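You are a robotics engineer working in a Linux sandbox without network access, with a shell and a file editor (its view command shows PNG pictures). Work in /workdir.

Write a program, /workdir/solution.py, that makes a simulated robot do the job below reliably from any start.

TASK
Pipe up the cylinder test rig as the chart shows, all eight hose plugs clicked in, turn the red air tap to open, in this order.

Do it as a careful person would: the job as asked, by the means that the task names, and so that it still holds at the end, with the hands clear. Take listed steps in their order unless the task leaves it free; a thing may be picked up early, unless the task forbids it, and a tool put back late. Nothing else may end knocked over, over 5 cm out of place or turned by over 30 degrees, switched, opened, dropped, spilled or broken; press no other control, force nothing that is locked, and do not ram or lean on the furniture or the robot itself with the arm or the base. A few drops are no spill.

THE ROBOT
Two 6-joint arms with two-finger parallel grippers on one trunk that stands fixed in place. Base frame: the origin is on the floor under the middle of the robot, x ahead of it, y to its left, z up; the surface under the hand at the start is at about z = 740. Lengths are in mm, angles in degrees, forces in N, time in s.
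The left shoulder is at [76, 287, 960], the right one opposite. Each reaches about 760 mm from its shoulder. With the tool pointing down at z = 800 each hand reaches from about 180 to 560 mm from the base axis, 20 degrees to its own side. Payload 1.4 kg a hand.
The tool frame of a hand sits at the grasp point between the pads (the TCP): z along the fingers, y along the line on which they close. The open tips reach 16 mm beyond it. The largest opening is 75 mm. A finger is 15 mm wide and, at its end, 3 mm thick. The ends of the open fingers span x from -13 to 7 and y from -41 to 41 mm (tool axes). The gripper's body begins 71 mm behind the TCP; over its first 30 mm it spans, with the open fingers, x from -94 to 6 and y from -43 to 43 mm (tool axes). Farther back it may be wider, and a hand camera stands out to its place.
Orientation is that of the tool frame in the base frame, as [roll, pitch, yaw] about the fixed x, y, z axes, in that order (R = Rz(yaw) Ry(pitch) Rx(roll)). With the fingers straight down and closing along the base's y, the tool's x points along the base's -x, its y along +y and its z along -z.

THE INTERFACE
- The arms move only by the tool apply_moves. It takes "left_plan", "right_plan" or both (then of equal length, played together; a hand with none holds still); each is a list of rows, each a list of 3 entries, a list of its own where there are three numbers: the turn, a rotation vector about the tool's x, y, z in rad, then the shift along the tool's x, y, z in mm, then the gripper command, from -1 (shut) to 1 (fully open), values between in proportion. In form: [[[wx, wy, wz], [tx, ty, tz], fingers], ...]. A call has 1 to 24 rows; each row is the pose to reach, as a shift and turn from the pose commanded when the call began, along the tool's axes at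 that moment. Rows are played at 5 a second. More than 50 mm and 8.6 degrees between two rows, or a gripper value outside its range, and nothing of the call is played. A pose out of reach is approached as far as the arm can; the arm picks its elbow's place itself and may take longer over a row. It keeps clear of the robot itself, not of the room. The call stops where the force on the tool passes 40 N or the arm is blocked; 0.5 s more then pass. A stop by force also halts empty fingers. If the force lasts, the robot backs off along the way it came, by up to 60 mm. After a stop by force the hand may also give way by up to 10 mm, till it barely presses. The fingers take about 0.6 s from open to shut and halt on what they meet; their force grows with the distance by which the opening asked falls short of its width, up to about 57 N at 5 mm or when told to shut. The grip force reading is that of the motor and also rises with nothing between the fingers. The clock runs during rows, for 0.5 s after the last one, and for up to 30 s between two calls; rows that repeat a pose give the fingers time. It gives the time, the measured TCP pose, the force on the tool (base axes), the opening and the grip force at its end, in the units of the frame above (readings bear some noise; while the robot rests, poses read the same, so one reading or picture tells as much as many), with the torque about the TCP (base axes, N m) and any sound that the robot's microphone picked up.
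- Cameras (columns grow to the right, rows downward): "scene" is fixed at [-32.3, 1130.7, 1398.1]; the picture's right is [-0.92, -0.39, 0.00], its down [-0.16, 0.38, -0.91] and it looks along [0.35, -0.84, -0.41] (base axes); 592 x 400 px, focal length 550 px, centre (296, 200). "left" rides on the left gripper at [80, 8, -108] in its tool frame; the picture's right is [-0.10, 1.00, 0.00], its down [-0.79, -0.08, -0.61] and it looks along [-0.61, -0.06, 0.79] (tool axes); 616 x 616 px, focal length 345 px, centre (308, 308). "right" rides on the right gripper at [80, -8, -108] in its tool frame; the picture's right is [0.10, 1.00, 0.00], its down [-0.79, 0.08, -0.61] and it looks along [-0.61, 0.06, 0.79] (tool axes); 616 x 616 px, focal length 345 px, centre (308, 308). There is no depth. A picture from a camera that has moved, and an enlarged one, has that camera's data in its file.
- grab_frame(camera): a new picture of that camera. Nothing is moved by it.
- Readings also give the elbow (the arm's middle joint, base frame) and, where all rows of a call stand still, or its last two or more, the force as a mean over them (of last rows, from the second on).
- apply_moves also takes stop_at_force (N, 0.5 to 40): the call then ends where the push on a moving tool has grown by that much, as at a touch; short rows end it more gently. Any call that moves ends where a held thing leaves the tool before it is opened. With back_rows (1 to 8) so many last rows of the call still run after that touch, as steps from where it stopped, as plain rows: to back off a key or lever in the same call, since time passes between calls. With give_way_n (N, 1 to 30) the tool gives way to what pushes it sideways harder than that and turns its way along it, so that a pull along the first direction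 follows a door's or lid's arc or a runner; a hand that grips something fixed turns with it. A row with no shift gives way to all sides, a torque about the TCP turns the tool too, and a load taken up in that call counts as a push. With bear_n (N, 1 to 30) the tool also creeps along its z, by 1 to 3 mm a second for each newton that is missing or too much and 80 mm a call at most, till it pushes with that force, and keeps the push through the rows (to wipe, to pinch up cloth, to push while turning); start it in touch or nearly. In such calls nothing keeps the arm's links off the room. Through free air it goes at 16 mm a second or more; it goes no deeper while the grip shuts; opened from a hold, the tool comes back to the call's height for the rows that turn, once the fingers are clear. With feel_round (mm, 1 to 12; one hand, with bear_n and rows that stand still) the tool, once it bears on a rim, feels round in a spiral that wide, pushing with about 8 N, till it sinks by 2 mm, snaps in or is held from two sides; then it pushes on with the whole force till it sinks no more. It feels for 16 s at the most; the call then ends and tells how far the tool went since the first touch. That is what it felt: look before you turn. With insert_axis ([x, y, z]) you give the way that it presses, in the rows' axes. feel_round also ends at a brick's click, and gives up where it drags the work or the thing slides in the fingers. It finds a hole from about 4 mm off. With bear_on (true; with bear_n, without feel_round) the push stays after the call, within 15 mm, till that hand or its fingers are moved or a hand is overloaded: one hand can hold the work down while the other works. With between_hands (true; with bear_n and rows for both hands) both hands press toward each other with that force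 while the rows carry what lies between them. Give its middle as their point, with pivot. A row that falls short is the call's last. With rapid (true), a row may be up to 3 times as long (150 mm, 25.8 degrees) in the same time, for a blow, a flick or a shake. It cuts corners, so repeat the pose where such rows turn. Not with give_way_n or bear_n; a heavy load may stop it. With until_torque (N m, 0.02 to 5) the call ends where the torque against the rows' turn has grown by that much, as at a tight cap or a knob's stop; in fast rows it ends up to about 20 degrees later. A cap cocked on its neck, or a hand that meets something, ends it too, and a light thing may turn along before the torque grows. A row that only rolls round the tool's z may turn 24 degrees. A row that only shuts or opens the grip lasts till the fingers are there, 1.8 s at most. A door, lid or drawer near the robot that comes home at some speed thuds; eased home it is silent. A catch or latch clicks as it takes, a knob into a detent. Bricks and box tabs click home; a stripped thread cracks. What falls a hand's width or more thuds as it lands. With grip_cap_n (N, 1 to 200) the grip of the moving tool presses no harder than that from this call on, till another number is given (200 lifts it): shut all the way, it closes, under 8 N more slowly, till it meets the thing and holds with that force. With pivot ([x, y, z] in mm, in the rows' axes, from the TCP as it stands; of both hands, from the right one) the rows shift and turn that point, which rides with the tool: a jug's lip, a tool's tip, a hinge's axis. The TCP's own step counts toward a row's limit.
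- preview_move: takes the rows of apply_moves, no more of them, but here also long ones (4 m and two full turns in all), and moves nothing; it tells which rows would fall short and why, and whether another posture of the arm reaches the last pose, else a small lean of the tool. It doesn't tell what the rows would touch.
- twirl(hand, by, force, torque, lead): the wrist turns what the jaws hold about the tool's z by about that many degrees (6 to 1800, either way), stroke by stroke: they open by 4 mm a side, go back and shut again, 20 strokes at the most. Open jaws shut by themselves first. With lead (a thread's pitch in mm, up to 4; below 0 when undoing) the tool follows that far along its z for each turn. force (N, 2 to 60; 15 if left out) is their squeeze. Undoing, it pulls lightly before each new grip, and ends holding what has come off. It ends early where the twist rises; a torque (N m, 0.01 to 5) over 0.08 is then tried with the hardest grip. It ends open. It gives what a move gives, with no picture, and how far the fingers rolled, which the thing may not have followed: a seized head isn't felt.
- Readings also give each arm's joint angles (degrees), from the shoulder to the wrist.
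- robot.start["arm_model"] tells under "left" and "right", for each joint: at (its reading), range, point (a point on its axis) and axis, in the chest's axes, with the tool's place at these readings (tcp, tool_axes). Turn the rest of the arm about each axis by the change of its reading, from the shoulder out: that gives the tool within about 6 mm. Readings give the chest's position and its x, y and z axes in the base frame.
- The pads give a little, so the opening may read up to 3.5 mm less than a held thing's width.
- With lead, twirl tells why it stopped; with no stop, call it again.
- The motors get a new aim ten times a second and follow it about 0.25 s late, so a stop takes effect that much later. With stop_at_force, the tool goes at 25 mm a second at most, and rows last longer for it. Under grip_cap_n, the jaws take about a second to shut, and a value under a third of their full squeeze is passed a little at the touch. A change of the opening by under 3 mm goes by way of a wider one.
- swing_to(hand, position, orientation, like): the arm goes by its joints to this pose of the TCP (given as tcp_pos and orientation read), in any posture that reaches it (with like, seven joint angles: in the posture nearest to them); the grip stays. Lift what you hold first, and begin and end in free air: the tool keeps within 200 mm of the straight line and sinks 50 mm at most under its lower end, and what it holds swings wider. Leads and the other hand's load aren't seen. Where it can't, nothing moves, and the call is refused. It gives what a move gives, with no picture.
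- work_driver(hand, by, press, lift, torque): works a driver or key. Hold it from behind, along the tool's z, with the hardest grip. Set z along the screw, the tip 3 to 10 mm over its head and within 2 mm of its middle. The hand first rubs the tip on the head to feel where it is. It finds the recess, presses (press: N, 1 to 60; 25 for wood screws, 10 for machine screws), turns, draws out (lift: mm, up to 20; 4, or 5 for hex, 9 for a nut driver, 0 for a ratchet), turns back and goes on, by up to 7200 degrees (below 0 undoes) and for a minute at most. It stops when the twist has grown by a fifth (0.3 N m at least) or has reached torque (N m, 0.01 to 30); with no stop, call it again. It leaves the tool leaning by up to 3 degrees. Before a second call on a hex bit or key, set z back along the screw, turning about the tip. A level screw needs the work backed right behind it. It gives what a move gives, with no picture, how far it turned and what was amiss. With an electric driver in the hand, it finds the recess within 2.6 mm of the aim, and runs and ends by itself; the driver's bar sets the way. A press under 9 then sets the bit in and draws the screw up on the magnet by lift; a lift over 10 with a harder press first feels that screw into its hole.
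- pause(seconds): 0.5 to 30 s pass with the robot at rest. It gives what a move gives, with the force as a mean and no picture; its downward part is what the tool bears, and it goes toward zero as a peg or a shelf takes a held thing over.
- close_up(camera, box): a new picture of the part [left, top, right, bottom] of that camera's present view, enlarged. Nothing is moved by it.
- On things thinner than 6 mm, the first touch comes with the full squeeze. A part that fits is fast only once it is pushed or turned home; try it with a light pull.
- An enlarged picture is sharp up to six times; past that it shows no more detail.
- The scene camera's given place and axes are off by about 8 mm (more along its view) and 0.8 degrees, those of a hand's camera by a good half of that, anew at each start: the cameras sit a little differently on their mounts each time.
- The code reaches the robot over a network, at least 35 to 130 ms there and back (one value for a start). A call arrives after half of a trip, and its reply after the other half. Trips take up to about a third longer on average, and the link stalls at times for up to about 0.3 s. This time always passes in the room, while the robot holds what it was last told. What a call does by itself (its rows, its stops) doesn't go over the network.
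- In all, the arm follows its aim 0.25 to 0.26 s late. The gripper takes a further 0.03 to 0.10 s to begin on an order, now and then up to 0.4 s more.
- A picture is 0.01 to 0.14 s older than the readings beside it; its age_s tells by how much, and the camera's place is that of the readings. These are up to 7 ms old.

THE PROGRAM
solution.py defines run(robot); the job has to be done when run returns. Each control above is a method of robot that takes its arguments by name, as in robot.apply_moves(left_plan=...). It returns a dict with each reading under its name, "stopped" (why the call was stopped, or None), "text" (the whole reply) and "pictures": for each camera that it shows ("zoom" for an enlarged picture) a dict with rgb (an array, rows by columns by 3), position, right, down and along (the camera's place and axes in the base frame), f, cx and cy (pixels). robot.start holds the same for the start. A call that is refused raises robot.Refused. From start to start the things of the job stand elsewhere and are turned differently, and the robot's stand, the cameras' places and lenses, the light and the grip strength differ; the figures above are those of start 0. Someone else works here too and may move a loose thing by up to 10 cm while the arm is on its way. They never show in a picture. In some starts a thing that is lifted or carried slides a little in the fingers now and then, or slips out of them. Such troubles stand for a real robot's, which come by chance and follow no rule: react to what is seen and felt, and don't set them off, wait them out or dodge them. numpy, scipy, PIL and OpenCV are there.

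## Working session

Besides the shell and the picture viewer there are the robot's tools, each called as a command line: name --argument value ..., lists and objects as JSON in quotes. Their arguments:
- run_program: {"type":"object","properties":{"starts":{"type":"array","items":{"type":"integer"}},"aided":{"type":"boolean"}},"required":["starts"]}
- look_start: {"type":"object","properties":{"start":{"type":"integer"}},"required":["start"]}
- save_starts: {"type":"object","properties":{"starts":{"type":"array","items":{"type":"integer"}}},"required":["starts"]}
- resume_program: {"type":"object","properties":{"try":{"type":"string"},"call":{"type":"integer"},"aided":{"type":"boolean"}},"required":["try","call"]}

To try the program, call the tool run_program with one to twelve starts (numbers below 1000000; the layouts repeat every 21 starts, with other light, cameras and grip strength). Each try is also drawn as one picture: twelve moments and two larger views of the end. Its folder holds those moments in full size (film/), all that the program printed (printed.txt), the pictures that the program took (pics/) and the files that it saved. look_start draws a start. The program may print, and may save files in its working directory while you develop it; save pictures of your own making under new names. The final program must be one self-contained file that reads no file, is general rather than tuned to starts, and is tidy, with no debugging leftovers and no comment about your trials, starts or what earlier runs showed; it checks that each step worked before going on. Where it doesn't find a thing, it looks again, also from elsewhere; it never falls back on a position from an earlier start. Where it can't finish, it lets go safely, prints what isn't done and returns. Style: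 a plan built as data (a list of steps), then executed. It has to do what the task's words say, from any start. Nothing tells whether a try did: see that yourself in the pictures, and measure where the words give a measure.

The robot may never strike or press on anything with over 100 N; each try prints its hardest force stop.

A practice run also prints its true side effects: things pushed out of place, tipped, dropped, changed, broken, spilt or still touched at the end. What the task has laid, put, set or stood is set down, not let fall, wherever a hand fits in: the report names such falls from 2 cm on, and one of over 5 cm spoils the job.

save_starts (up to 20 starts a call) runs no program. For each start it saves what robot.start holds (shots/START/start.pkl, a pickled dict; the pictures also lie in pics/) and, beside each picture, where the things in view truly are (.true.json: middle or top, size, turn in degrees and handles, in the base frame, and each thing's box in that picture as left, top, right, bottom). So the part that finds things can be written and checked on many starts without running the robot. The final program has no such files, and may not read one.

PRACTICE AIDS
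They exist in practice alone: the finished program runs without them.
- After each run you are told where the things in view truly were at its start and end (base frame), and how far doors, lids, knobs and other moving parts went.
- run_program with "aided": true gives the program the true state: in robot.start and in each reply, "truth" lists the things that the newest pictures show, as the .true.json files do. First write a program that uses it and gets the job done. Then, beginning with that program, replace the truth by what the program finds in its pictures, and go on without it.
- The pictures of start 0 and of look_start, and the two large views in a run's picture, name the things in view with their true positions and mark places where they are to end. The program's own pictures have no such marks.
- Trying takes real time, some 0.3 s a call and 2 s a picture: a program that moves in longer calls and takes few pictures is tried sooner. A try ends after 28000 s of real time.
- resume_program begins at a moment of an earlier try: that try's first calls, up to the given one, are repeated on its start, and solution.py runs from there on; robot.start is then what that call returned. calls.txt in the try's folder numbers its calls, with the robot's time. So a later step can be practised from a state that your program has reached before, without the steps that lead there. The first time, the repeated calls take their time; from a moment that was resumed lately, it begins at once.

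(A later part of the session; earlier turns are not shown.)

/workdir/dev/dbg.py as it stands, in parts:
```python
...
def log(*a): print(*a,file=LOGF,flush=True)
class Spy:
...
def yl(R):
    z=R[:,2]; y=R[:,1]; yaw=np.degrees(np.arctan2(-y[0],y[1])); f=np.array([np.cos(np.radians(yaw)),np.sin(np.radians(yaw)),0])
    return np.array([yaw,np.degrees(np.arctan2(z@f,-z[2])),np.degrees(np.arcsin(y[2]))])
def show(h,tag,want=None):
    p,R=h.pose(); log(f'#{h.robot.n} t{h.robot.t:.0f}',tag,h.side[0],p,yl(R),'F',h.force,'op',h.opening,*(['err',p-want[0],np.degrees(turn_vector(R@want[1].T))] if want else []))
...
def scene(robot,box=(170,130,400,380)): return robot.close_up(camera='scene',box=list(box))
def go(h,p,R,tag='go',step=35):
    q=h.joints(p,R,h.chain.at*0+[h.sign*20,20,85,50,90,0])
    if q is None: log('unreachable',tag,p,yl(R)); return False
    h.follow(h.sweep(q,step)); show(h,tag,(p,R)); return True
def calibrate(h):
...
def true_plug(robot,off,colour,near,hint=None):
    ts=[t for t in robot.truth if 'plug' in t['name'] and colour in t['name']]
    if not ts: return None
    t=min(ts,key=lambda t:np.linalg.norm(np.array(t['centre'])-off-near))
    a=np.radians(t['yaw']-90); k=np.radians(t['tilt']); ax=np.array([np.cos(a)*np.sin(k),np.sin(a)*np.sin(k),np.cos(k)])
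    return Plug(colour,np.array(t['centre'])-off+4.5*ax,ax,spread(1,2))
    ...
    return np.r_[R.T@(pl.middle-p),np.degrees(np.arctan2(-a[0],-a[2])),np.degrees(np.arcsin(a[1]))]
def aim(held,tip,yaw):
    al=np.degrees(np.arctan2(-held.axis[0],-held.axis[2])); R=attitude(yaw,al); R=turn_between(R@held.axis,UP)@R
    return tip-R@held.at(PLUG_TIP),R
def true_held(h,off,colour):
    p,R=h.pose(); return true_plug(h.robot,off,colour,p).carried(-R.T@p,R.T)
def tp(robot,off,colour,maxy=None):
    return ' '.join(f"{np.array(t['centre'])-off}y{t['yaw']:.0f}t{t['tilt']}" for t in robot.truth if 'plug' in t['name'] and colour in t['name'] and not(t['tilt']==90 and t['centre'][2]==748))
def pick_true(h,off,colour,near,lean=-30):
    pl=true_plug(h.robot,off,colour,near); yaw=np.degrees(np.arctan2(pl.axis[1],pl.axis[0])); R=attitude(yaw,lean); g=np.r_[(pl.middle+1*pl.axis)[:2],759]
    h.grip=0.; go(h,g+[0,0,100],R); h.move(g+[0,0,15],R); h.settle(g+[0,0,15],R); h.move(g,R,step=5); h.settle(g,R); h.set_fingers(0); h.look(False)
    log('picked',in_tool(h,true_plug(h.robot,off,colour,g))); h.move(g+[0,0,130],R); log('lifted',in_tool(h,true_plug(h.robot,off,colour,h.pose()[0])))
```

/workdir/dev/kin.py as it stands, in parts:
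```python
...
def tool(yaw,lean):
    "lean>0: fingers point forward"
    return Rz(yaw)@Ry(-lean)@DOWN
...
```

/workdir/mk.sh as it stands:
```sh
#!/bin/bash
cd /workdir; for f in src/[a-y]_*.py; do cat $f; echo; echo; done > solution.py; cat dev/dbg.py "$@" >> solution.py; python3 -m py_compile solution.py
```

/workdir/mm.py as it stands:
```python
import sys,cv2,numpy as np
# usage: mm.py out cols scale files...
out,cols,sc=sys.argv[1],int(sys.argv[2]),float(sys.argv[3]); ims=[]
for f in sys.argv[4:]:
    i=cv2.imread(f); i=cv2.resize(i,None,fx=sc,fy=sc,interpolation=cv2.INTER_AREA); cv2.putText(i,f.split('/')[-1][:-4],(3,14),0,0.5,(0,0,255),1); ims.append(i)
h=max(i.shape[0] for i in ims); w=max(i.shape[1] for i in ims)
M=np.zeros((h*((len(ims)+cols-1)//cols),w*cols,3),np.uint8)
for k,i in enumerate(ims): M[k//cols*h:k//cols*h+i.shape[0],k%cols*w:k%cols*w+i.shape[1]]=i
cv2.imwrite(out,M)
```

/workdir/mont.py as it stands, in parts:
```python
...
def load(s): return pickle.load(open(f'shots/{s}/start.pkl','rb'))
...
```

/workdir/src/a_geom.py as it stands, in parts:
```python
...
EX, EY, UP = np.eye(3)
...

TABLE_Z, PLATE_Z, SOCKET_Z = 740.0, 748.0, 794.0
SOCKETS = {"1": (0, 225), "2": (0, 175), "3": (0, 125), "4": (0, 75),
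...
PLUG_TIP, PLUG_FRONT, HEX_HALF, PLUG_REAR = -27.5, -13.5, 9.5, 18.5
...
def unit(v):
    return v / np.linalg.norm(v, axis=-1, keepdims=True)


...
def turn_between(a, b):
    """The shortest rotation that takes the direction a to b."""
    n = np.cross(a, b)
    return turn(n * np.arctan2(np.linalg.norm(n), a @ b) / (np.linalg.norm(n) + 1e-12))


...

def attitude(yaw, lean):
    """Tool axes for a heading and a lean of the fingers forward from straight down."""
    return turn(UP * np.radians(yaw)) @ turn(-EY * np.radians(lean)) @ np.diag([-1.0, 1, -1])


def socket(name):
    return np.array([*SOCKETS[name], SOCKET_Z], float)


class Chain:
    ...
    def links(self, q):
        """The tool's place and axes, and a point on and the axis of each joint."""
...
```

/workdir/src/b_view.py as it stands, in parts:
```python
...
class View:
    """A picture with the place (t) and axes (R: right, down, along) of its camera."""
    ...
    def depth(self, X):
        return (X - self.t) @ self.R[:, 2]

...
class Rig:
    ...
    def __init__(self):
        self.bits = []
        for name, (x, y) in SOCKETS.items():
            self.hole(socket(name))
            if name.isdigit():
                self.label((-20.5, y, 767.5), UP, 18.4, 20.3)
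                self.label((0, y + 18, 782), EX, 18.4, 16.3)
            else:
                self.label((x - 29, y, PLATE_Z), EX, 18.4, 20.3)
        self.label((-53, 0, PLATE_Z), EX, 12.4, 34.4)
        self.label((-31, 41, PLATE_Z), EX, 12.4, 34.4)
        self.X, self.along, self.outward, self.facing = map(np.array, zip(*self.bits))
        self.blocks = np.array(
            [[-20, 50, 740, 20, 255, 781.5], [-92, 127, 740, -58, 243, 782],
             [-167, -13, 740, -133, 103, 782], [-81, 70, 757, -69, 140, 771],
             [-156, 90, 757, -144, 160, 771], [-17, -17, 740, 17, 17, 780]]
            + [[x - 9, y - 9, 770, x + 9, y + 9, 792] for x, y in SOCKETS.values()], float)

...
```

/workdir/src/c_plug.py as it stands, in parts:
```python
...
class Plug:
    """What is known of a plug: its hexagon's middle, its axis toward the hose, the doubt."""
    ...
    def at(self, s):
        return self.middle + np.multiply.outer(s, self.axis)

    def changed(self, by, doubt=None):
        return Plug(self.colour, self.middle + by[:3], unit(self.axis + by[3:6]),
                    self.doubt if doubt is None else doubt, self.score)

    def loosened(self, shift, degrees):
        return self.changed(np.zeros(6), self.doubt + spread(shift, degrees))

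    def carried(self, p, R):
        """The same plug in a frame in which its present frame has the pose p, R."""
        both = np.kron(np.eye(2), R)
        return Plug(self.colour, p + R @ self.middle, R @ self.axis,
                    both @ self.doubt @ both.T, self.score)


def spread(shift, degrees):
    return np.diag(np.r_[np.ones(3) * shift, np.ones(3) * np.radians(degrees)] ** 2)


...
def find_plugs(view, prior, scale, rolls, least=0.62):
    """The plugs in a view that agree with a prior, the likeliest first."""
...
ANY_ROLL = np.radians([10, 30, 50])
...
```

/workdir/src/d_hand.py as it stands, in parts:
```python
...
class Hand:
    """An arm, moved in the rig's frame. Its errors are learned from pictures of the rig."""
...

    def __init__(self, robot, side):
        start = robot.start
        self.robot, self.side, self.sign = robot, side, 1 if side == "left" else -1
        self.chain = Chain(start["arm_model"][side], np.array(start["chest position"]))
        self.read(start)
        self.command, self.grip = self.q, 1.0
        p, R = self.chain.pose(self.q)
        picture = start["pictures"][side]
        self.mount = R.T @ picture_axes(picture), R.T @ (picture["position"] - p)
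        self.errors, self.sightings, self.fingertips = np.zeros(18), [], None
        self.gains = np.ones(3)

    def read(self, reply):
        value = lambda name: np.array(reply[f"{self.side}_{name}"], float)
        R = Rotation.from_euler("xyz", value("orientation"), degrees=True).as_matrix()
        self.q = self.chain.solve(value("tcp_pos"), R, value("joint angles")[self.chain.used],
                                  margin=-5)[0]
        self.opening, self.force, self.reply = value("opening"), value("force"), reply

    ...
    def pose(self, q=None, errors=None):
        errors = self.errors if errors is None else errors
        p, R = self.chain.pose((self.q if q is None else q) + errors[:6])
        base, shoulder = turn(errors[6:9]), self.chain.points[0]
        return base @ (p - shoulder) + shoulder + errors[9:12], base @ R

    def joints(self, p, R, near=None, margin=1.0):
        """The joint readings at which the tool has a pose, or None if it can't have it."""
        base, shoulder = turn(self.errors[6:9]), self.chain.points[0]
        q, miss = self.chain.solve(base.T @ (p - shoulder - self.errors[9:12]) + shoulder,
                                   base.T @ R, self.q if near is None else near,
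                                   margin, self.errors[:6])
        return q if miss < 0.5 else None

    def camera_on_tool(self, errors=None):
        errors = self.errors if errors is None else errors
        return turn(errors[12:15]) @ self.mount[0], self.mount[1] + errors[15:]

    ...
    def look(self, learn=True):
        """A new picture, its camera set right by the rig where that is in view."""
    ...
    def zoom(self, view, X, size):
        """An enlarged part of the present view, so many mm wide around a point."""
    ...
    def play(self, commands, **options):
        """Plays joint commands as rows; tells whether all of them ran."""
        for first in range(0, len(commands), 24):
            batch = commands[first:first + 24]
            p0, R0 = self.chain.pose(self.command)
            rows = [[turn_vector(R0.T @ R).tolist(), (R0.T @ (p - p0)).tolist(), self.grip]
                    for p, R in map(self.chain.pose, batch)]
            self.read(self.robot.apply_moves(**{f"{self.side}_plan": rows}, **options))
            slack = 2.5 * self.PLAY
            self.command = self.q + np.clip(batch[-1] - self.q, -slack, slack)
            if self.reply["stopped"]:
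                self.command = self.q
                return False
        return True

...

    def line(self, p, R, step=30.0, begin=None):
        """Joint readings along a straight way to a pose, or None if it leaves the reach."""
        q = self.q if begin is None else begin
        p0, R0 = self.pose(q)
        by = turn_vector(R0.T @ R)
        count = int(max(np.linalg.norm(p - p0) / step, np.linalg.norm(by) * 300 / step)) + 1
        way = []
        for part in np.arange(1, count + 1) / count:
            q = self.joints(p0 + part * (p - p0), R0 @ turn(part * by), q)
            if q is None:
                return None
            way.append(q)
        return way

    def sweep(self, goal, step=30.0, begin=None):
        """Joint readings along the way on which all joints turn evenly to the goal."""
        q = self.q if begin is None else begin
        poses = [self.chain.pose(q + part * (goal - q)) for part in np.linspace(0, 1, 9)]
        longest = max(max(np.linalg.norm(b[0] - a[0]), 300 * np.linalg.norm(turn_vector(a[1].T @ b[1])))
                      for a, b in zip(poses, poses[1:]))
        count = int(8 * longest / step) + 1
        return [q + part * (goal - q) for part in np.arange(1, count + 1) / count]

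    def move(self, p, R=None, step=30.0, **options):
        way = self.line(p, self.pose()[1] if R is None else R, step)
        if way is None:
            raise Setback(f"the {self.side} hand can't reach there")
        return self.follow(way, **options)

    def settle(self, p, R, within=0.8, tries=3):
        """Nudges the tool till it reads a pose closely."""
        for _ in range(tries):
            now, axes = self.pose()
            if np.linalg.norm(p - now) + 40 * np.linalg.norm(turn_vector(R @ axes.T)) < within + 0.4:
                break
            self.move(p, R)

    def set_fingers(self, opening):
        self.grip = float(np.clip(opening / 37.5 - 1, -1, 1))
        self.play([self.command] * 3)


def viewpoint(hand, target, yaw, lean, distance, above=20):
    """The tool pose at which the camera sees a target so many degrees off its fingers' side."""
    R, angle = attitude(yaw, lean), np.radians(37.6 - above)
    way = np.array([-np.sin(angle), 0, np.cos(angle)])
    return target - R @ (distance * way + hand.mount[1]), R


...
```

```bash
cd /workdir && sed -n '/^picked/,$p' runs/009_start0/log.txt | grep -v '^right_' | cut -c1-200;  ls runs/009_start0/pics | grep png | tr '\n' ' '
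```

```text
picked [-3.  -1.3 10.6 60.3 -0. ]
lifted [-2.7 -0.6 10.1 60.3 -0. ]
#27 t36 carry l [-187.5  315.3  943.9] [-19.7  59.2  -0.1] F [ 2.4 -0.7  1.2] op 12.8 err [-3.2  1.2 -0.3] [0.3 1.1 0.3]
[-1.5 -0.6  9.1 61.3 -0.2] [-180.  312.  936.]y71t2 [-189.  263.  874.]y74t12
#29 t39 carry l [-96.3 270.2 949.2] [-64.8  60.6   0.6] F [-4.3 -2.  -0.9] op 12.8 err [2.4 0.8 5. ] [ 0.  -0.7  0.2]
[-1.9  0.  10.6 61.5  0.6] [-92. 261. 941.]y26t1 [-136.  232.  880.]y29t11
#34 t44 hov l [-76.  240.8 878.6] [-64.6  61.8   1.6] F [-0.1 -0.9  0.2] op 12.8 err [3.4 1.6 3.8] [ 0.1 -1.   0.4]
[-71. 232. 871.]y26t2 [-115.  203.  808.]y28t12
#41 t49 hov l [-75.6 240.2 843.7] [-64.6  64.1   2.8] F [-0.8  0.1  0.5] op 12.8 err [4.3 1.1 4.6] [ 0.3 -1.2  0.4]
[-70. 231. 837.]y26t4 [-119.  206.  773.]y26t13
#48 t54 hov l [-77.5 239.4 829.5] [-65.   68.3   3.8] F [0.8 1.1 0.6] op 12.8 err [ 3.1 -0.1  2.7] [ 0.3 -1.  -0. ]
[-72. 231. 823.]y26t8 [-120.  208.  772.]y23t15
#52 t55 push4 l [-78.2 240.6 825.4] [-64.8  68.2   3.2] F [-1.6 -0.8  0. ] op 12.8 err [ 2.3  1.1 -1.4] [ 0.1 -0.3  0.2]
       [-73. 230. 819.]y26t7 [-119.  209.  772.]y23t14
#53 t56 push8 l [-75.2 239.8 825. ] [-64.9  68.9   4. ] F [-0.8  0.2  2. ] op 12.8 err [ 5.3  0.3 -1.8] [-0.3 -1.4  0. ]
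       [-69. 230. 819.]y26t8 [-119.  209.  772.]y23t14
#54 t57 push12 l [-73.4 239.5 824.3] [-65.   69.4   4.7] F [0.5 0.4 3. ] op 12.8 err [ 7.1 -0.  -2.6] [-0.4 -2.3 -0.1]
       [-67. 230. 818.]y26t9 [-119.  209.  772.]y23t14
#55 t58 push16 l [-72.  239.4 820.9] [-64.9  69.5   5.1] F [0.9 0.1 1.3] op 12.8 err [ 8.5 -0.1 -5.9] [-0.3 -2.7 -0. ]
       [-66. 230. 815.]y26t9 [-119.  209.  772.]y23t14
#56 t59 push20 l [-71.4 239.9 817. ] [-64.9  69.5   5.3] F [-0.7 -0.3  2. ] op 12.8 err [ 9.1  0.5 -9.9] [-0.2 -2.8  0. ]
       [-65. 230. 811.]y26t9 [-119.  209.  772.]y23t14
#57 t60 push24 l [-71.3 239.8 812.9] [-64.9  69.5   5.3] F [0.1 0.5 2.5] op 12.8 err [  9.2   0.4 -13.9] [-0.2 -2.8  0. ]
       [-65. 230. 807.]y26t9 [-119.  209.  772.]y23t14
#58 t61 push28 l [-70.7 239.  812.8] [-65.1  69.9   5.5] F [-1.4  0.4  3.5] op 12.8 err [  9.8  -0.5 -14. ] [-0.5 -3.1 -0.2]
       [-64. 230. 807.]y26t10 [-119.  209.  772.]y23t14
#59 t62 push32 l [-69.5 237.4 812.3] [-65.5  70.8   6.2] F [ 0.2 -0.4  4.8] op 12.8 err [ 11.   -2.1 -14.6] [-1.  -4.2 -0.7]
       [-63. 228. 807.]y25t11 [-119.  209.  772.]y23t14
#60 t63 push38 l [-67.6 236.5 811.8] [-66.   71.7   6.9] F [-3.4 -0.6  6.9] op 12.8 err [ 12.9  -3.  -15. ] [-1.5 -5.2 -1.3]
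       [-61. 226. 807.]y24t12 [-119.  209.  772.]y23t14
#61 t64 push44 l [-64.9 237.8 805.3] [-65.7  71.8   8. ] F [-1.  -1.6  4.5] op 12.8 err [ 15.7  -1.7 -21.6] [-1.1 -6.1 -1. ]
       [-58. 228. 801.]y25t13 [-118.  209.  773.]y23t12
000_left.png 000_right.png 000_scene.png 003_left.png 006_left.png 008_left.png 011_left.png 013_left.png 015_left.png 016_zoom.png 030_left.png 034_left.png 036_left.png 042_left.png 043_zoom.png 044_left.png 050_left.png 051_zoom.png 052_left.png 058_left.png 059_zoom.png 060_left.png 073_left.png 074_zoom.png 075_zoom.png 
```

```bash
cd /workdir && python3 - <<'E'
s=open('src/d_hand.py').read()
a=s.index("            slack = 2.5 * self.PLAY"); b=s.index("    def line(self")
s=s[:a]+'''            self.command = batch[-1]
            if self.reply["stopped"] or "out of reach" in self.reply["text"]:
                self.command, self.trend = self.q, np.zeros(6)
                return False
        return True

    def follow(self, way, rest=1, **options):
        """Goes through joint readings, taking up each joint's play where it turns back."""
        lead, before, commands = self.command - self.q - self.trend * self.PLAY, self.q, []
        for q in way:
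            change = np.where(np.abs(q - before) > 0.03, q - before, 0)
            self.trend, before = np.clip(self.trend + 3 * change / self.PLAY, -1, 1), q
            commands.append(q + lead + self.trend * self.PLAY)
        return self.play(commands + commands[-1:] * rest, **options)

'''+s[b:]
s=s.replace("self.command, self.grip = self.q, 1.0","self.command, self.trend, self.grip = self.q, np.zeros(6), 1.0")
s=s.replace("within=0.8, tries=3","within=0.8, tries=4")
open('src/d_hand.py','w').write(s)
E
cat >> dev/dbg.py <<'E'
WR=[]
def rec_wrench(h):
    p,R,P,A=h.chain.links(h.q); r=h.reply
    J=np.r_[np.cross(A,p-P).T/1000,A.T]; WR.append((h.command-h.q,J.T@np.r_[r[h.side+'_force'],r[h.side+'_wrist_torque']],h.q))
def spring(h,point,F,K=np.array([80,80,80,10,10,10.]),q=None):
    p,R,P,A=h.chain.links(h.q if q is None else q); X=p+R@point
    return np.degrees(np.cross(A,X-P)@F/1000/K)
E
cat > dev/e7.py <<'E'
def run(robot):
    robot=Spy(robot); tap=[t for t in robot.truth if 'tap' in t['name']][0]['pivot']; off=np.array([tap[0],tap[1],0.])
    L,Rt=Hand(robot,'left'),Hand(robot,'right')
    go(Rt,np.array([280,-380,1000.]),attitude(0,0),'park'); calibrate(L); h=L; scene(robot)
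    pick_true(h,off,'blue',np.array([-210,345,748.])); held=true_held(h,off,'blue')
    S=socket('A'); Y=-65
    go(h,*aim(held,S+[-100,80,120],-20),'carry'); h.look(); log(tp(robot,off,'blue'))
    go(h,*aim(held,S+[-20,30,120],Y),'carry')
    for hgt in (50,15,4):
        w=aim(held,S+[0,0,hgt],Y); h.move(*w,step=10); show(h,'hov',w); h.settle(*w); show(h,'hov',w); v=h.look(); h.zoom(v,h.pose()[0]+[0,0,-15],75); h.look(False)
        p,R=h.pose(); log(tp(robot,off,'blue'),'model',p+R@held.at(-4.5),'lead',(h.command-h.q)*10); rec_wrench(h)
    pickle.dump((L.errors,L.mount,L.sightings,L.fingertips,held.middle,held.axis),open('rec.pkl','wb'))
    p0,R0=w
    for d in (4,8,12,16):
        h.follow([h.joints(p0-[0,0,d],R0)]) if d==4 else h.play([h.command+h.joints(p0-[0,0,d],R0)-h.joints(p0-[0,0,d-4],R0)]*2)
        show(h,f'push{d}',(p0,R0)); log('      ',tp(robot,off,'blue')); rec_wrench(h)
    c0=h.command
    for F in (2,4,6,9,12,16,20):
        h.play([c0+spring(h,held.at(PLUG_TIP),-UP*F)]*3); show(h,f'F{F}',(p0,R0)); log('      ',tp(robot,off,'blue')); rec_wrench(h)
        if h.reply['stopped'] or 'click' in h.reply['text']: log(h.reply['text'][-300:]); break
    v=h.look(False); h.zoom(v,h.pose()[0]+[0,0,-15],75); scene(robot); pickle.dump(WR,open('wr.pkl','wb'))
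E
./mk.sh dev/e7.py
```

```text
(no output)
```

run_program --starts '[0]' --aided true

```text
start 0: the program ran to its end; ended at 57 s after 55 calls; force stops 0; side effects: tr plug is still touched; picture: runs/010_start0/film.png
truly, at the start (base frame, mm): yellow air hose middle [432.0, 359.0, 744.0]; yellow hose plug middle [346.0, 400.0, 748.0], turned 81.0 degrees; yellow hose plug middle [337.0, 347.0, 748.0], turned 81.0 degrees; blue air hose middle [396.0, 261.0, 744.0]; blue hose plug middle [305.0, 291.0, 748.0], turned 88.0 degrees; blue hose plug middle [303.0, 237.0, 748.0], turned 88.0 degrees; yellow air hose middle [396.0, -195.0, 744.0]; yellow hose plug middle [318.0, -139.0, 748.0], turned 71.0 degrees; yellow hose plug middle [300.0, -190.0, 748.0], turned 71.0 degrees; blue air hose middle [554.0, -289.0, 744.0]; blue hose plug middle [477.0, -233.0, 748.0], turned 71.0 degrees; blue hose plug middle [459.0, -284.0, 748.0], turned 70.0 degrees; red air tap middle [516.0, -55.0, 796.0], turned to 0.0 degrees (shut 0.0, open -90.0); valve bonnet middle [331.0, -422.0, 767.0], turned 90.0 degrees; valve bonnet middle [394.0, -420.0, 767.0], turned 85.0 degrees
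truly, at the end (base frame, mm): yellow air hose middle [432.0, 359.0, 744.0]; yellow hose plug middle [346.0, 400.0, 748.0], turned 81.0 degrees; yellow hose plug middle [337.0, 347.0, 748.0], turned 81.0 degrees; blue air hose middle [409.0, 151.0, 878.0]; blue hose plug middle [444.0, 175.0, 806.0], turned 26.0 degrees; blue hose plug middle [404.0, 148.0, 773.0], turned 30.0 degrees; yellow air hose middle [396.0, -195.0, 744.0]; yellow hose plug middle [318.0, -139.0, 748.0], turned 71.0 degrees; yellow hose plug middle [300.0, -190.0, 748.0], turned 71.0 degrees; blue air hose middle [554.0, -289.0, 744.0]; blue hose plug middle [477.0, -233.0, 748.0], turned 71.0 degrees; blue hose plug middle [459.0, -284.0, 748.0], turned 70.0 degrees; red air tap middle [516.0, -55.0, 796.0], turned to 0.0 degrees (shut 0.0, open -90.0); valve bonnet middle [331.0, -422.0, 767.0], turned 90.0 degrees; piping chart middle [679.0, 63.0, 873.0], turned -92.0 degrees; valve bonnet middle [394.0, -420.0, 767.0], turned 85.0 degrees
truly, parts that move: red air tap turns from 0 (shut) to -90 (open) degrees: 0 at the start, 0 to 0 on the way, 0 at the end
```

```bash
cd /workdir && sed -n '/^picked/,$p' runs/010_start0/log.txt | grep -v '^right_' | cut -c1-200;  ls runs/010_start0/pics | grep png | tr '\n' ' '; python3 -c "
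import pickle,numpy as np
np.set_printoptions(precision=2,suppress=True,linewidth=200)
W=pickle.load(open('runs/010_start0/wr.pkl','rb')); d=np.radians([w[0] for w in W]); t=np.array([w[1] for w in W]); print(-(d*t).sum(0)/(d*d).sum(0)); print(np.degrees(d[-3:]),t[-3:])"
```

```text
picked [-4.3 -0.8 10.5 60.4  0. ]
lifted [-4.6 -0.4 10.2 60.4 -0.1]
#24 t34 carry l [-188.8  313.7  941. ] [-20.3  59.7  -0.5] F [ 1.  -0.5  1.1] op 12.8 err [-3.4 -0.6 -1.5] [-0.1  0.8 -0.3]
[-180.  310.  935.]y71t2 [-189.  264.  874.]y72t13
#26 t36 carry l [-96.8 271.2 939.2] [-64.6  60.2   0.1] F [-1.9 -2.1  0.1] op 12.8 err [ 2.6  0.9 -3.3] [ 0.3 -0.1  0.4]
#27 t38 hov l [-79.7 240.2 872.7] [-65.   60.4  -0.1] F [-0.7  1.2  0.2] op 12.8 err [-0.4 -0.1  0.1] [ 0.  0. -0.]
#27 t38 hov l [-79.7 240.2 872.7] [-65.   60.4  -0.1] F [-0.7  1.2  0.2] op 12.8 err [-0.4 -0.1  0.1] [ 0.  0. -0.]
[-75. 232. 866.]y26t1 [-113.  204.  805.]y30t13 model [-74.9 230.2 866.7] lead [ 3.1  4.4  0.8 -1.8  0.4  0.8]
#31 t40 hov l [-80.  240.4 837.3] [-64.9  60.3  -0.1] F [-0.2  1.5  1.4] op 12.8 err [-0.6  0.1 -0.2] [0.1 0.  0.1]
#31 t40 hov l [-80.  240.4 837.3] [-64.9  60.3  -0.1] F [-0.2  1.5  1.4] op 12.8 err [-0.6  0.1 -0.2] [0.1 0.  0.1]
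[-75. 232. 831.]y26t1 [-115.  202.  773.]y30t12 model [-75.4 230.3 831.5] lead [ 2.8  5.4 -1.  -1.1 -0.7  0.3]
#35 t42 hov l [-79.9 239.7 826.1] [-65.1  60.   -0.6] F [-1.2  0.4  1.7] op 12.8 err [-0.5 -0.6 -0.4] [ 0.2  0.6 -0.1]
#38 t45 hov l [-79.3 239.6 826.4] [-65.1  60.2  -0.2] F [-1.7 -1.4 -0.1] op 12.8 err [ 0.1 -0.7 -0.2] [ 0.2  0.2 -0.1]
[-75. 231. 821.]y26t1 [-115.  202.  773.]y30t12 model [-74.8 229.4 820.7] lead [ 1.5 -1.4 -3.7 -1.5 -0.6  1.4]
#42 t46 push4 l [-79.6 241.5 823.4] [-64.9  60.4   0.1] F [ 0.6 -0.4  1.6] op 12.8 err [-0.3  1.2 -3.2] [ 0.1 -0.2  0.1]
       [-76. 231. 818.]y26t1 [-115.  202.  773.]y30t12
#43 t47 push8 l [-79.1 240.1 821.8] [-65.2  61.    0.3] F [-1.5  0.   2.5] op 12.8 err [ 0.2 -0.1 -4.7] [-0.4 -0.6 -0.2]
       [-75. 230. 817.]y26t0 [-115.  202.  773.]y30t12
#44 t48 push12 l [-78.9 239.9 820.3] [-65.2  61.1   0.2] F [-1.8  1.7  4.5] op 12.8 err [ 0.4 -0.4 -6.2] [-0.5 -0.6 -0.2]
       [-75. 230. 815.]y26t0 [-115.  202.  773.]y30t12
#45 t49 push16 l [-79.3 239.2 817.4] [-65.4  61.4  -0. ] F [-2.6  2.   5.7] op 12.8 err [ 0.  -1.  -9.2] [-0.8 -0.5 -0.4]
       [-75. 230. 812.]y26t0 [-115.  202.  773.]y30t12
#46 t50 F2 l [-79.6 239.2 816.3] [-65.2  61.6  -0.2] F [-2.5  1.6  6.2] op 12.8 err [ -0.2  -1.1 -10.3] [-1.1 -0.4 -0.2]
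       [-75. 230. 812.]y26t0 [-115.  203.  773.]y30t11
#47 t51 F4 l [-79.9 239.6 815.5] [-65.2  61.6  -0.3] F [-1.3  0.8  7.9] op 12.8 err [ -0.5  -0.7 -11. ] [-1.2 -0.3 -0.2]
       [-75. 230. 812.]y26t1 [-115.  203.  773.]y30t11
#48 t52 F6 l [-79.9 240.6 814.4] [-65.2  61.6  -0.3] F [-1.9  1.   9.9] op 12.8 err [ -0.5   0.3 -12.1] [-1.2 -0.3 -0.2]
       [-75. 230. 811.]y26t1 [-115.  203.  773.]y30t11
#49 t54 F9 l [-80.1 240.4 813.3] [-65.1  61.4  -0.5] F [-0.3  0.8 10.6] op 12.8 err [ -0.8   0.1 -13.3] [-1.  -0.1 -0.1]
       [-75. 230. 811.]y26t1 [-115.  203.  773.]y30t11
#50 t55 F12 l [-81.3 240.  811.6] [-65.1  61.3  -0.8] F [-0.3  0.4 14.1] op 12.8 err [ -2.   -0.3 -15. ] [-1.1  0.2 -0.1]
       [-75. 230. 810.]y26t1 [-115.  203.  773.]y30t11
   # 51 apply_moves   {'heard': 'snap'}
#51 t56 F16 l [-81.7 241.1 807.1] [-65.2  60.7  -1.1] F [ 1.7 -1.1 14.7] op 12.8 err [ -2.4   0.8 -19.4] [-0.6  0.8 -0.1]
       [-75. 230. 806.]y26t0 [-115.  203.  773.]y30t11
#52 t57 F20 l [-83.9 241.  805.4] [-65.2  60.4  -1.5] F [-0.8 -0.3 18.7] op 12.8 err [ -4.5   0.7 -21.2] [-0.5  1.2 -0.2]
       [-75. 230. 806.]y26t0 [-115.  203.  773.]y30t11
000_left.png 000_right.png 000_scene.png 003_left.png 006_left.png 008_left.png 011_left.png 013_left.png 015_left.png 016_zoom.png 027_left.png 031_left.png 034_left.png 035_zoom.png 037_left.png 039_left.png 040_zoom.png 041_left.png 047_left.png 048_zoom.png 049_left.png 063_left.png 064_zoom.png 065_zoom.png [23.62 78.1  74.4  10.05 10.06  0.49]
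[[ 0.11  3.52  2.11  7.86  6.96 -0.08]
 [ 0.15  3.8   3.33  9.57  8.86  0.64]
 [ 0.08  4.77  3.78 11.71 11.    0.69]] [[-0.16 -4.98 -3.33 -1.39 -1.23  0.07]
 [ 0.22 -5.58 -4.29 -1.86 -1.45 -0.04]
 [ 0.24 -6.7  -4.35 -1.9  -1.92 -0.02]]
```

```bash
cd /workdir && P=runs/010_start0/pics; python3 mm.py view/a.png 3 0.7 $P/031_left.png $P/039_left.png $P/040_zoom.png $P/048_zoom.png $P/064_zoom.png $P/065_zoom.png; tail -8 runs/010_start0/calls.txt | cut -c1-200
```

```text
48 52.4 s apply_moves
49 53.6 s apply_moves
50 54.8 s apply_moves
51 55.9 s apply_moves
52 57.1 s apply_moves
53 57.1 s grab_frame
54 57.2 s close_up
55 57.3 s close_up
```

View /workdir/view/a.png

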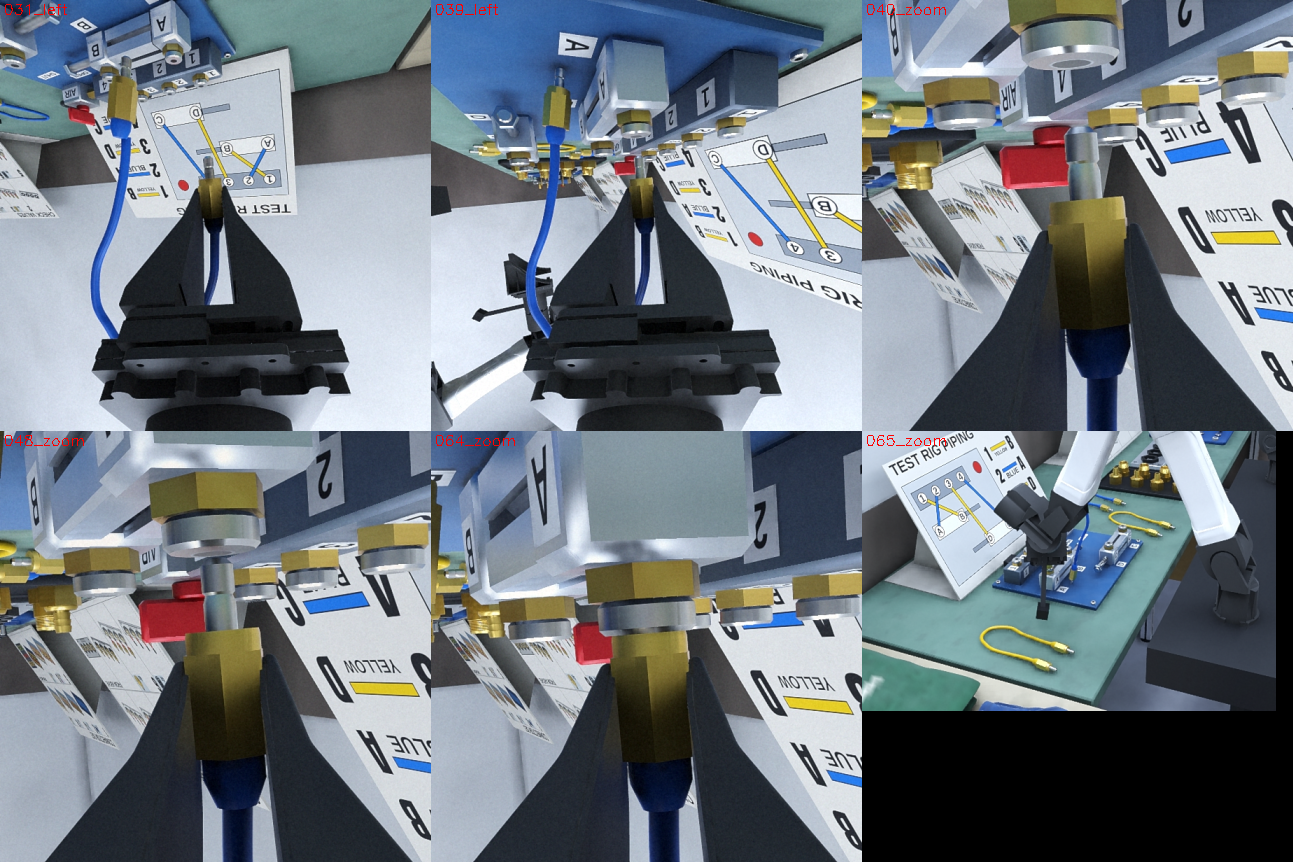

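```bash
cd /workdir && python3 - <<'E'
s=open('src/a_geom.py').read()
s=s.replace("740.0, 748.0, 794.0","740.0, 750.0, 796.0"); open('src/a_geom.py','w').write(s)
s=open('src/b_view.py').read()
s=s.replace("767.5","769.5").replace("y + 18, 782","y + 18, 784")
s=s.replace("""[[-20, 50, 740, 20, 255, 781.5], [-92, 127, 740, -58, 243, 782],
             [-167, -13, 740, -133, 103, 782], [-81, 70, 757, -69, 140, 771],
             [-156, 90, 757, -144, 160, 771], [-17, -17, 740, 17, 17, 780]]
            + [[x - 9, y - 9, 770, x + 9, y + 9, 792] for""","""[[-20, 50, 740, 20, 255, 783.5], [-92, 127, 740, -58, 243, 784],
             [-167, -13, 740, -133, 103, 784], [-81, 70, 759, -69, 140, 773],
             [-156, 90, 759, -144, 160, 773], [-17, -17, 740, 17, 17, 782]]
            + [[x - 9, y - 9, 770, x + 9, y + 9, 794] for""")
open('src/b_view.py','w').write(s)
s=open('src/d_hand.py').read()
s=s.replace('''    def __init__(self, robot, side):''','''    # How stiffly each joint holds its command, in N m per radian.
    STIFFNESS = np.array([80.0, 80, 80, 10, 10, 10])

    def __init__(self, robot, side):''').replace("0.28])\n\n    # How stiffly","0.28])\n    # How stiffly")
s=s.replace('''    def set_fingers(self''','''    def spring(self, point, force, torque=np.zeros(3)):
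        """By how much the joints' commands must lead for a force at a point of the tool."""
        p, R, points, axes = self.chain.links(self.q + self.errors[:6])
        moments = np.cross(axes, p + R @ point - points) @ force / 1000 + axes @ torque
        return np.degrees(moments / self.STIFFNESS)

    def relax(self):
        """Takes back whatever the hand presses or pulls with."""
        self.play([(self.command + self.q) / 2, self.q, self.q])
        self.trend = np.zeros(6)

    def set_fingers(self''')
open('src/d_hand.py','w').write(s)
E
cat >> dev/dbg.py <<'E'
def press_in(h,held,port,off=None):
    tip=held.at(PLUG_TIP)
    def where(): p,R=h.pose(); return p+R@tip-socket(port)
    p,R=h.pose(); top=where()[2]; lead=h.command-h.q-h.trend*h.PLAY; q0=h.q
    def target(depth): q=h.joints(p-UP*(top+depth),R); return q+lead+np.clip(3*(q-q0),-h.PLAY,h.PLAY)
    h.play([target(-1),target(1),target(3),target(4)+h.spring(tip,-2*UP)]+[target(4)+h.spring(tip,-4*UP)]*2); log('  enter',where(),h.force,yl(h.pose()[1]))
    if where()[2]>-2.5 or np.linalg.norm(where()[:2])>3: h.relax(); return False
    for F in (10,16,21,26):
        c=target(min(-where()[2]+2,14))+h.spring(tip,-F*UP); h.play([(h.command+c)/2,c,c]); log('  F',F,where(),h.force,yl(h.pose()[1]))
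        if 'snap' in str(h.reply.get('heard')): break
    c=target(13); h.play([(h.command+c)/2,c,c]); log('  rest',where(),h.force)
    for F in (5,10):
        h.play([c+h.spring(tip,F*UP)]*3); log('  pull',F,where(),h.force)
    h.play([c]*3); h.trend*=0; log('  rest',where(),h.force); return True
def insert(h,held,port,Y,off,colour,err=(0,0,0)):
    S=socket(port)
    for hgt in (40,3):
        w=aim(held,S+[0,0,hgt]+np.array(err)*(hgt==3),Y); h.move(*w,step=15); h.settle(*w); show(h,'hov',w); v=h.look(); z=h.zoom(v,h.pose()[0]+[0,0,-15],75)
        zt=View(z.picture,*h.camera_on_tool()); zt.rgb=z.rgb
        fs=find_plugs(zt,held,zt.f/zt.depth(held.middle),ANY_ROLL); log('  agree',v.agreeing,'prior',held.middle,'fit',[(f.middle,round(np.degrees(np.arctan2(-f.axis[0],-f.axis[2])),1),round(float(f.score),2),round(float(f.share),2)) for f in fs])
        h.look(False); p,R=h.pose(); log('  ',tp(h.robot,off,colour),'model',p+R@held.at(-4.5))
        t=true_plug(h.robot,off,colour,p); c=t.middle-4.5*t.axis; held=held.changed(np.r_[R.T@(c-p)-held.at(-4.5),0,0,0]) if hgt==40 else held
        REC.append((colour,z.picture,h.gains,zt.R,zt.t,held.middle,held.axis))
    ok=press_in(h,held,port); log('inserted',ok,tp(h.robot,off,colour))
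    if ok:
        h.set_fingers(32); p,R=h.pose(); back=unit(R[:,2]*[-1,-1,0]); h.move(p+back*25+[0,0,10],R,step=15); h.move(p+back*70+[0,0,50],R); h.look(); log('released',tp(h.robot,off,colour))
    return ok
def second(h,off,colour,near,yaw,al=50):
    prior=Plug(colour,np.array(near,float),UP.copy(),spread([15,15,4],[12,12,1]))
    for y,ln,d in ((yaw-25*h.sign,35,230),(yaw,al-5,200)):
        go(h,*viewpoint(h,prior.middle,y,ln,d,above=14)); v=h.look(); z=h.zoom(v,prior.middle,110)
        fs=find_plugs(z,prior,z.f/z.depth(prior.middle),ANY_ROLL); log('  P2 agree',v.agreeing,[(f.at(-4.5),f.axis*100,round(float(f.score),2),round(float(f.share),2)) for f in fs],tp(h.robot,off,colour))
        if fs: prior=fs[0].loosened(.7,1)
    R=turn_between(UP,prior.axis)@attitude(yaw,al); g=prior.middle-R@[-3,0,8]; h.set_fingers(34)
    h.move(g-R[:,2]*35,R); h.settle(g-R[:,2]*35,R); h.move(g,R,step=10); h.settle(g,R); show(h,'at P2',(g,R)); h.look(False); log(tp(h.robot,off,colour))
    p,R=h.pose(); held=prior.carried(-R.T@p,R.T); held=Plug(colour,held.middle*[1,0,1],unit(held.axis*[1,0,1]),spread([2,.4,2],[3,1,3]))
    h.set_fingers(0); log('shut',h.opening,tp(h.robot,off,colour)); h.move(p+[0,0,70],R); return held
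E
cat > dev/e8.py <<'E'
def run(robot):
  robot=Spy(robot); tap=[t for t in robot.truth if 'tap' in t['name']][0]['pivot']; off=np.array([tap[0],tap[1],0.])
  try:
    L,Rt=Hand(robot,'left'),Hand(robot,'right')
    go(Rt,np.array([280,-380,1000.]),attitude(0,0),'park'); calibrate(L); h=L; scene(robot)
    pick_true(h,off,'blue',np.array([-210,345,748.]),-27); held=true_held(h,off,'blue')
    go(h,*aim(held,socket('A')+[-20,30,120],-65),'carry')
    assert insert(h,held,'A',-65,off,'blue'); scene(robot)
    held=second(h,off,'blue',[-115,203,777],-5); scene(robot)
    h.move(*aim(held,socket('2')+[-70,0,40],0)); scene(robot)
    assert insert(h,held,'2',0,off,'blue'); h.move(h.pose()[0]+[-80,30,50]); go(h,np.array([-180,400,950.]),attitude(0,0)); scene(robot); h.look()
    pick_true(h,off,'yellow',np.array([-173,455,748.]),-27); held=true_held(h,off,'yellow')
    go(h,*aim(held,np.array([-190,330,920.]),-10),'carry'); h.move(*aim(held,np.array([-160,180,920.]),-10)); h.move(*aim(held,socket('B')+[0,0,110],-25)); scene(robot)
    assert insert(h,held,'B',-25,off,'yellow'); scene(robot); h.look()
  finally: pickle.dump(REC,open('rec.pkl','wb')); pickle.dump((L.errors,L.mount,L.sightings,L.fingertips,L.gains),open('cal.pkl','wb'))
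E
./mk.sh dev/e8.py
```

```text
(no output)
```

run_program --starts '[0]' --aided true

```text
start 0: the program crashed; ended at 52 s after 46 calls; force stops 0; side effects: tr plug is still touched; picture: runs/011_start0/film.png
truly, at the start (base frame, mm): yellow air hose middle [432.0, 359.0, 744.0]; yellow hose plug middle [346.0, 400.0, 748.0], turned 81.0 degrees; yellow hose plug middle [337.0, 347.0, 748.0], turned 81.0 degrees; blue air hose middle [396.0, 261.0, 744.0]; blue hose plug middle [305.0, 291.0, 748.0], turned 88.0 degrees; blue hose plug middle [303.0, 237.0, 748.0], turned 88.0 degrees; yellow air hose middle [396.0, -195.0, 744.0]; yellow hose plug middle [318.0, -139.0, 748.0], turned 71.0 degrees; yellow hose plug middle [300.0, -190.0, 748.0], turned 71.0 degrees; blue air hose middle [554.0, -289.0, 744.0]; blue hose plug middle [477.0, -233.0, 748.0], turned 71.0 degrees; blue hose plug middle [459.0, -284.0, 748.0], turned 70.0 degrees; red air tap middle [516.0, -55.0, 796.0], turned to 0.0 degrees (shut 0.0, open -90.0); valve bonnet middle [331.0, -422.0, 767.0], turned 90.0 degrees; valve bonnet middle [394.0, -420.0, 767.0], turned 85.0 degrees
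truly, at the end (base frame, mm): yellow air hose middle [432.0, 359.0, 744.0]; yellow hose plug middle [346.0, 400.0, 748.0], turned 81.0 degrees; yellow hose plug middle [337.0, 347.0, 748.0], turned 81.0 degrees; blue air hose middle [410.0, 149.0, 878.0]; blue hose plug middle [444.0, 175.0, 806.0], turned 25.0 degrees; blue hose plug middle [405.0, 149.0, 773.0], turned 28.0 degrees; yellow air hose middle [396.0, -195.0, 744.0]; yellow hose plug middle [318.0, -139.0, 748.0], turned 71.0 degrees; yellow hose plug middle [300.0, -190.0, 748.0], turned 71.0 degrees; blue air hose middle [554.0, -289.0, 744.0]; blue hose plug middle [477.0, -233.0, 748.0], turned 71.0 degrees; blue hose plug middle [459.0, -284.0, 748.0], turned 70.0 degrees; red air tap middle [516.0, -55.0, 796.0], turned to 0.0 degrees (shut 0.0, open -90.0); valve bonnet middle [331.0, -422.0, 767.0], turned 90.0 degrees; piping chart middle [679.0, 63.0, 873.0], turned -92.0 degrees; valve bonnet middle [394.0, -420.0, 767.0], turned 85.0 degrees
truly, parts that move: red air tap turns from 0 (shut) to -90 (open) degrees: 0 at the start, 0 to 0 on the way, 0 at the end
Traceback (most recent call last):
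  File "solution.py", line 823, in run
    assert insert(h,held,'A',-65,off,'blue'); scene(robot)
           ~~~~~~^^^^^^^^^^^^^^^^^^^^^^^^^^^
  File "solution.py", line 802, in insert
    ok=press_in(h,held,port); log('inserted',ok,tp(h.robot,off,colour))
  File "solution.py", line 789, in press_in
    c=target(13); h.play([(h.command+c)/2,c,c]); log('  rest',where(),h.force)
                  ~~~~~~^^^^^^^^^^^^^^^^^^^^^^^
  File "solution.py", line 617, in play
    self.read(self.robot.apply_moves(**{f"{self.side}_plan": rows}, **options))
              ~~~~~~~~~~~~~~~~~~~~~~^^^^^^^^^^^^^^^^^^^^^^^^^^^^^^^^^^^^^^^^^^
  File "solution.py", line 724, in call
    rep=f(**kw); s.n+=1; s.t=rep.get('time_s',s.t)
Refused: row 1 steps farther than a row can; nothing moved
```

```bash
cd /workdir && sed -n '/^picked/,$p' runs/011_start0/log.txt | sed 's/array//g;s/np.float64//g' | cut -c1-220;  ls runs/011_start0/pics | grep png | tr '\n' ' '
```

```text
picked [-3.9 -1.  11.2 63.1  0. ]
lifted [-4.2 -0.5 11.4 62.7  0.1]
#29 t38 carry l [-99.4 272.6 943.4] [-64.9  62.1  -0.3] F [4.2 0.2 0.6] op 12.8 err [ 0.2  1.5 -1.7] [0.4 0.6 0.1]
#31 t41 hov l [-80.3 242.1 865. ] [-65.   62.6   0.1] F [-2.8 -0.1  1.5] op 12.8 err [-0.6  1.  -0. ] [ 0.1  0.  -0. ]
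  agree 165 prior [-4.2 -0.5 11.4] fit [(([-0.3, -0.7, 12.6]), (64.9), 0.95, 0.6)]
   [-76. 233. 856.]y26t2 [-117.  202.  795.]y29t12 model [-75.5 230.8 858.6]
#39 t47 hov l [-80.1 239.8 828.2] [-65.1  62.7  -0.3] F [-0.2  0.3  0.4] op 12.8 err [-0.9  0.9 -2.5] [-0.2  0.3 -0.1]
  agree 52 prior [-0.8 -0.  10.6] fit [(([ 0.3, -0.6, 11.4]), (62.5), 0.95, 0.6)]
   [-76. 231. 819.]y25t2 [-114.  203.  773.]y29t12 model [-76.  230.8 819.5]
  enter [-0.9 -0.3 -3.2] [ 0.  -0.9  3. ] [-65.3  62.6   0.3]
  F 10 [-1.5  0.9 -9.3] [ 0.6 -1.9  8.3] [-64.9  61.8   0.6]
   # 45 apply_moves   {'heard': 'snap'}
  F 16 [ -3.5   0.9 -16.6] [ 1.9 -1.2 11.6] [-65.   61.6  -0.2]
000_left.png 000_right.png 000_scene.png 003_left.png 006_left.png 008_left.png 011_left.png 013_left.png 015_left.png 016_zoom.png 032_left.png 038_left.png 039_zoom.png 040_left.png 047_left.png 048_zoom.png 049_left.png 
```

```bash
cd /workdir && python3 - <<'E'
s=open('src/d_hand.py').read()
s=s.replace('''        for first in range(0, len(commands), 24):
''','''        ends = [self.command] + commands
        commands = [q for a, b in zip(ends, ends[1:]) for q in self.sweep(b, 40, a)]
        for first in range(0, len(commands), 24):
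''')
a=s.index("        poses = [self.chain.pose(q + part"); b=s.index("        return [q + part * (goal - q)")
s=s[:a]+'''        pieces = 1 + int(np.abs(goal - q).max() / 10)
        poses = [self.chain.pose(q + part * (goal - q)) for part in np.linspace(0, 1, pieces + 1)]
        longest = max(apart(*a, *b) for a, b in zip(poses, poses[1:]))
        count = int(pieces * longest / step) + 1
'''+s[b:]
s=s.replace("count = int(max(np.linalg.norm(p - p0) / step, np.linalg.norm(by) * 300 / step)) + 1","count = int(apart(p0, R0, p, R) / step) + 1")
s=s.replace("self.play([(self.command + self.q) / 2, self.q, self.q])","self.play([self.q] * 2)")
open('src/d_hand.py','w').write(s)
s=open('src/a_geom.py').read()
s=s.replace('''def attitude(''','''def apart(p0, R0, p1, R1):
    """How far two poses are apart, in mm, counting a radian as 300 mm."""
    return max(np.linalg.norm(p1 - p0), 300 * np.linalg.norm(cv2.Rodrigues(R0.T @ R1)[0]))


def attitude(''')
open('src/a_geom.py','w').write(s)
s=open('dev/dbg.py').read()
s=s.replace("def aim(held","""_settle=Hand.settle
def settle(h,p,R,within=.8,tries=4):
    e=[]
    for _ in range(tries):
        e.append(h.pose()[0]-p); n=h.robot.n; _settle(h,p,R,within,1)
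        if h.robot.n==n: break
    else: e.append(h.pose()[0]-p)
    if len(e)>2: log('    settle',*e)
Hand.settle=settle
def aim(held""",1)
open('dev/dbg.py','w').write(s)
E
./mk.sh dev/e8.py; cat > lg.sh <<'E'
#!/bin/bash
d=$(ls -d /workdir/runs/* | tail -1); sed -n "/^${1:-picked}/,\$p" $d/log.txt | sed 's/array//g;s/np.float64//g' | cut -c1-220; echo $d; ls $d/pics | grep png | sed 's/.png//' | tr '\n' ' '
E
chmod +x lg.sh
```

```text
(no output)
```

run_program --starts '[0]' --aided true

```text
start 0: the program ran to its end; ended at 146 s after 137 calls; force stops 0; side effects: none; picture: runs/012_start0/film.png
truly, at the start (base frame, mm): yellow air hose middle [432.0, 359.0, 744.0]; yellow hose plug middle [346.0, 400.0, 748.0], turned 81.0 degrees; yellow hose plug middle [337.0, 347.0, 748.0], turned 81.0 degrees; blue air hose middle [396.0, 261.0, 744.0]; blue hose plug middle [305.0, 291.0, 748.0], turned 88.0 degrees; blue hose plug middle [303.0, 237.0, 748.0], turned 88.0 degrees; yellow air hose middle [396.0, -195.0, 744.0]; yellow hose plug middle [318.0, -139.0, 748.0], turned 71.0 degrees; yellow hose plug middle [300.0, -190.0, 748.0], turned 71.0 degrees; blue air hose middle [554.0, -289.0, 744.0]; blue hose plug middle [477.0, -233.0, 748.0], turned 71.0 degrees; blue hose plug middle [459.0, -284.0, 748.0], turned 70.0 degrees; red air tap middle [516.0, -55.0, 796.0], turned to 0.0 degrees (shut 0.0, open -90.0); valve bonnet middle [331.0, -422.0, 767.0], turned 90.0 degrees; valve bonnet middle [394.0, -420.0, 767.0], turned 85.0 degrees
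truly, at the end (base frame, mm): yellow air hose middle [432.0, 41.0, 878.0]; yellow hose plug middle [444.0, 85.0, 807.0], turned 66.0 degrees; yellow hose plug middle [427.0, 36.0, 773.0], turned 68.0 degrees; blue air hose middle [484.0, 147.0, 892.0]; blue hose plug middle [445.0, 175.0, 806.0], turned 26.0 degrees; blue hose plug middle [518.0, 120.0, 807.0], turned 32.0 degrees; yellow air hose middle [396.0, -195.0, 744.0]; yellow hose plug middle [318.0, -139.0, 748.0], turned 71.0 degrees; yellow hose plug middle [300.0, -190.0, 748.0], turned 71.0 degrees; blue air hose middle [554.0, -289.0, 744.0]; blue hose plug middle [477.0, -233.0, 748.0], turned 71.0 degrees; blue hose plug middle [459.0, -284.0, 748.0], turned 70.0 degrees; red air tap middle [516.0, -55.0, 796.0], turned to 0.0 degrees (shut 0.0, open -90.0); valve bonnet middle [331.0, -422.0, 767.0], turned 90.0 degrees; valve bonnet middle [394.0, -420.0, 767.0], turned 85.0 degrees; valve body middle [330.0, -487.0, 764.0], turned -83.0 degrees
truly, parts that move: red air tap turns from 0 (shut) to -90 (open) degrees: 0 at the start, 0 to 0 on the way, 0 at the end
```

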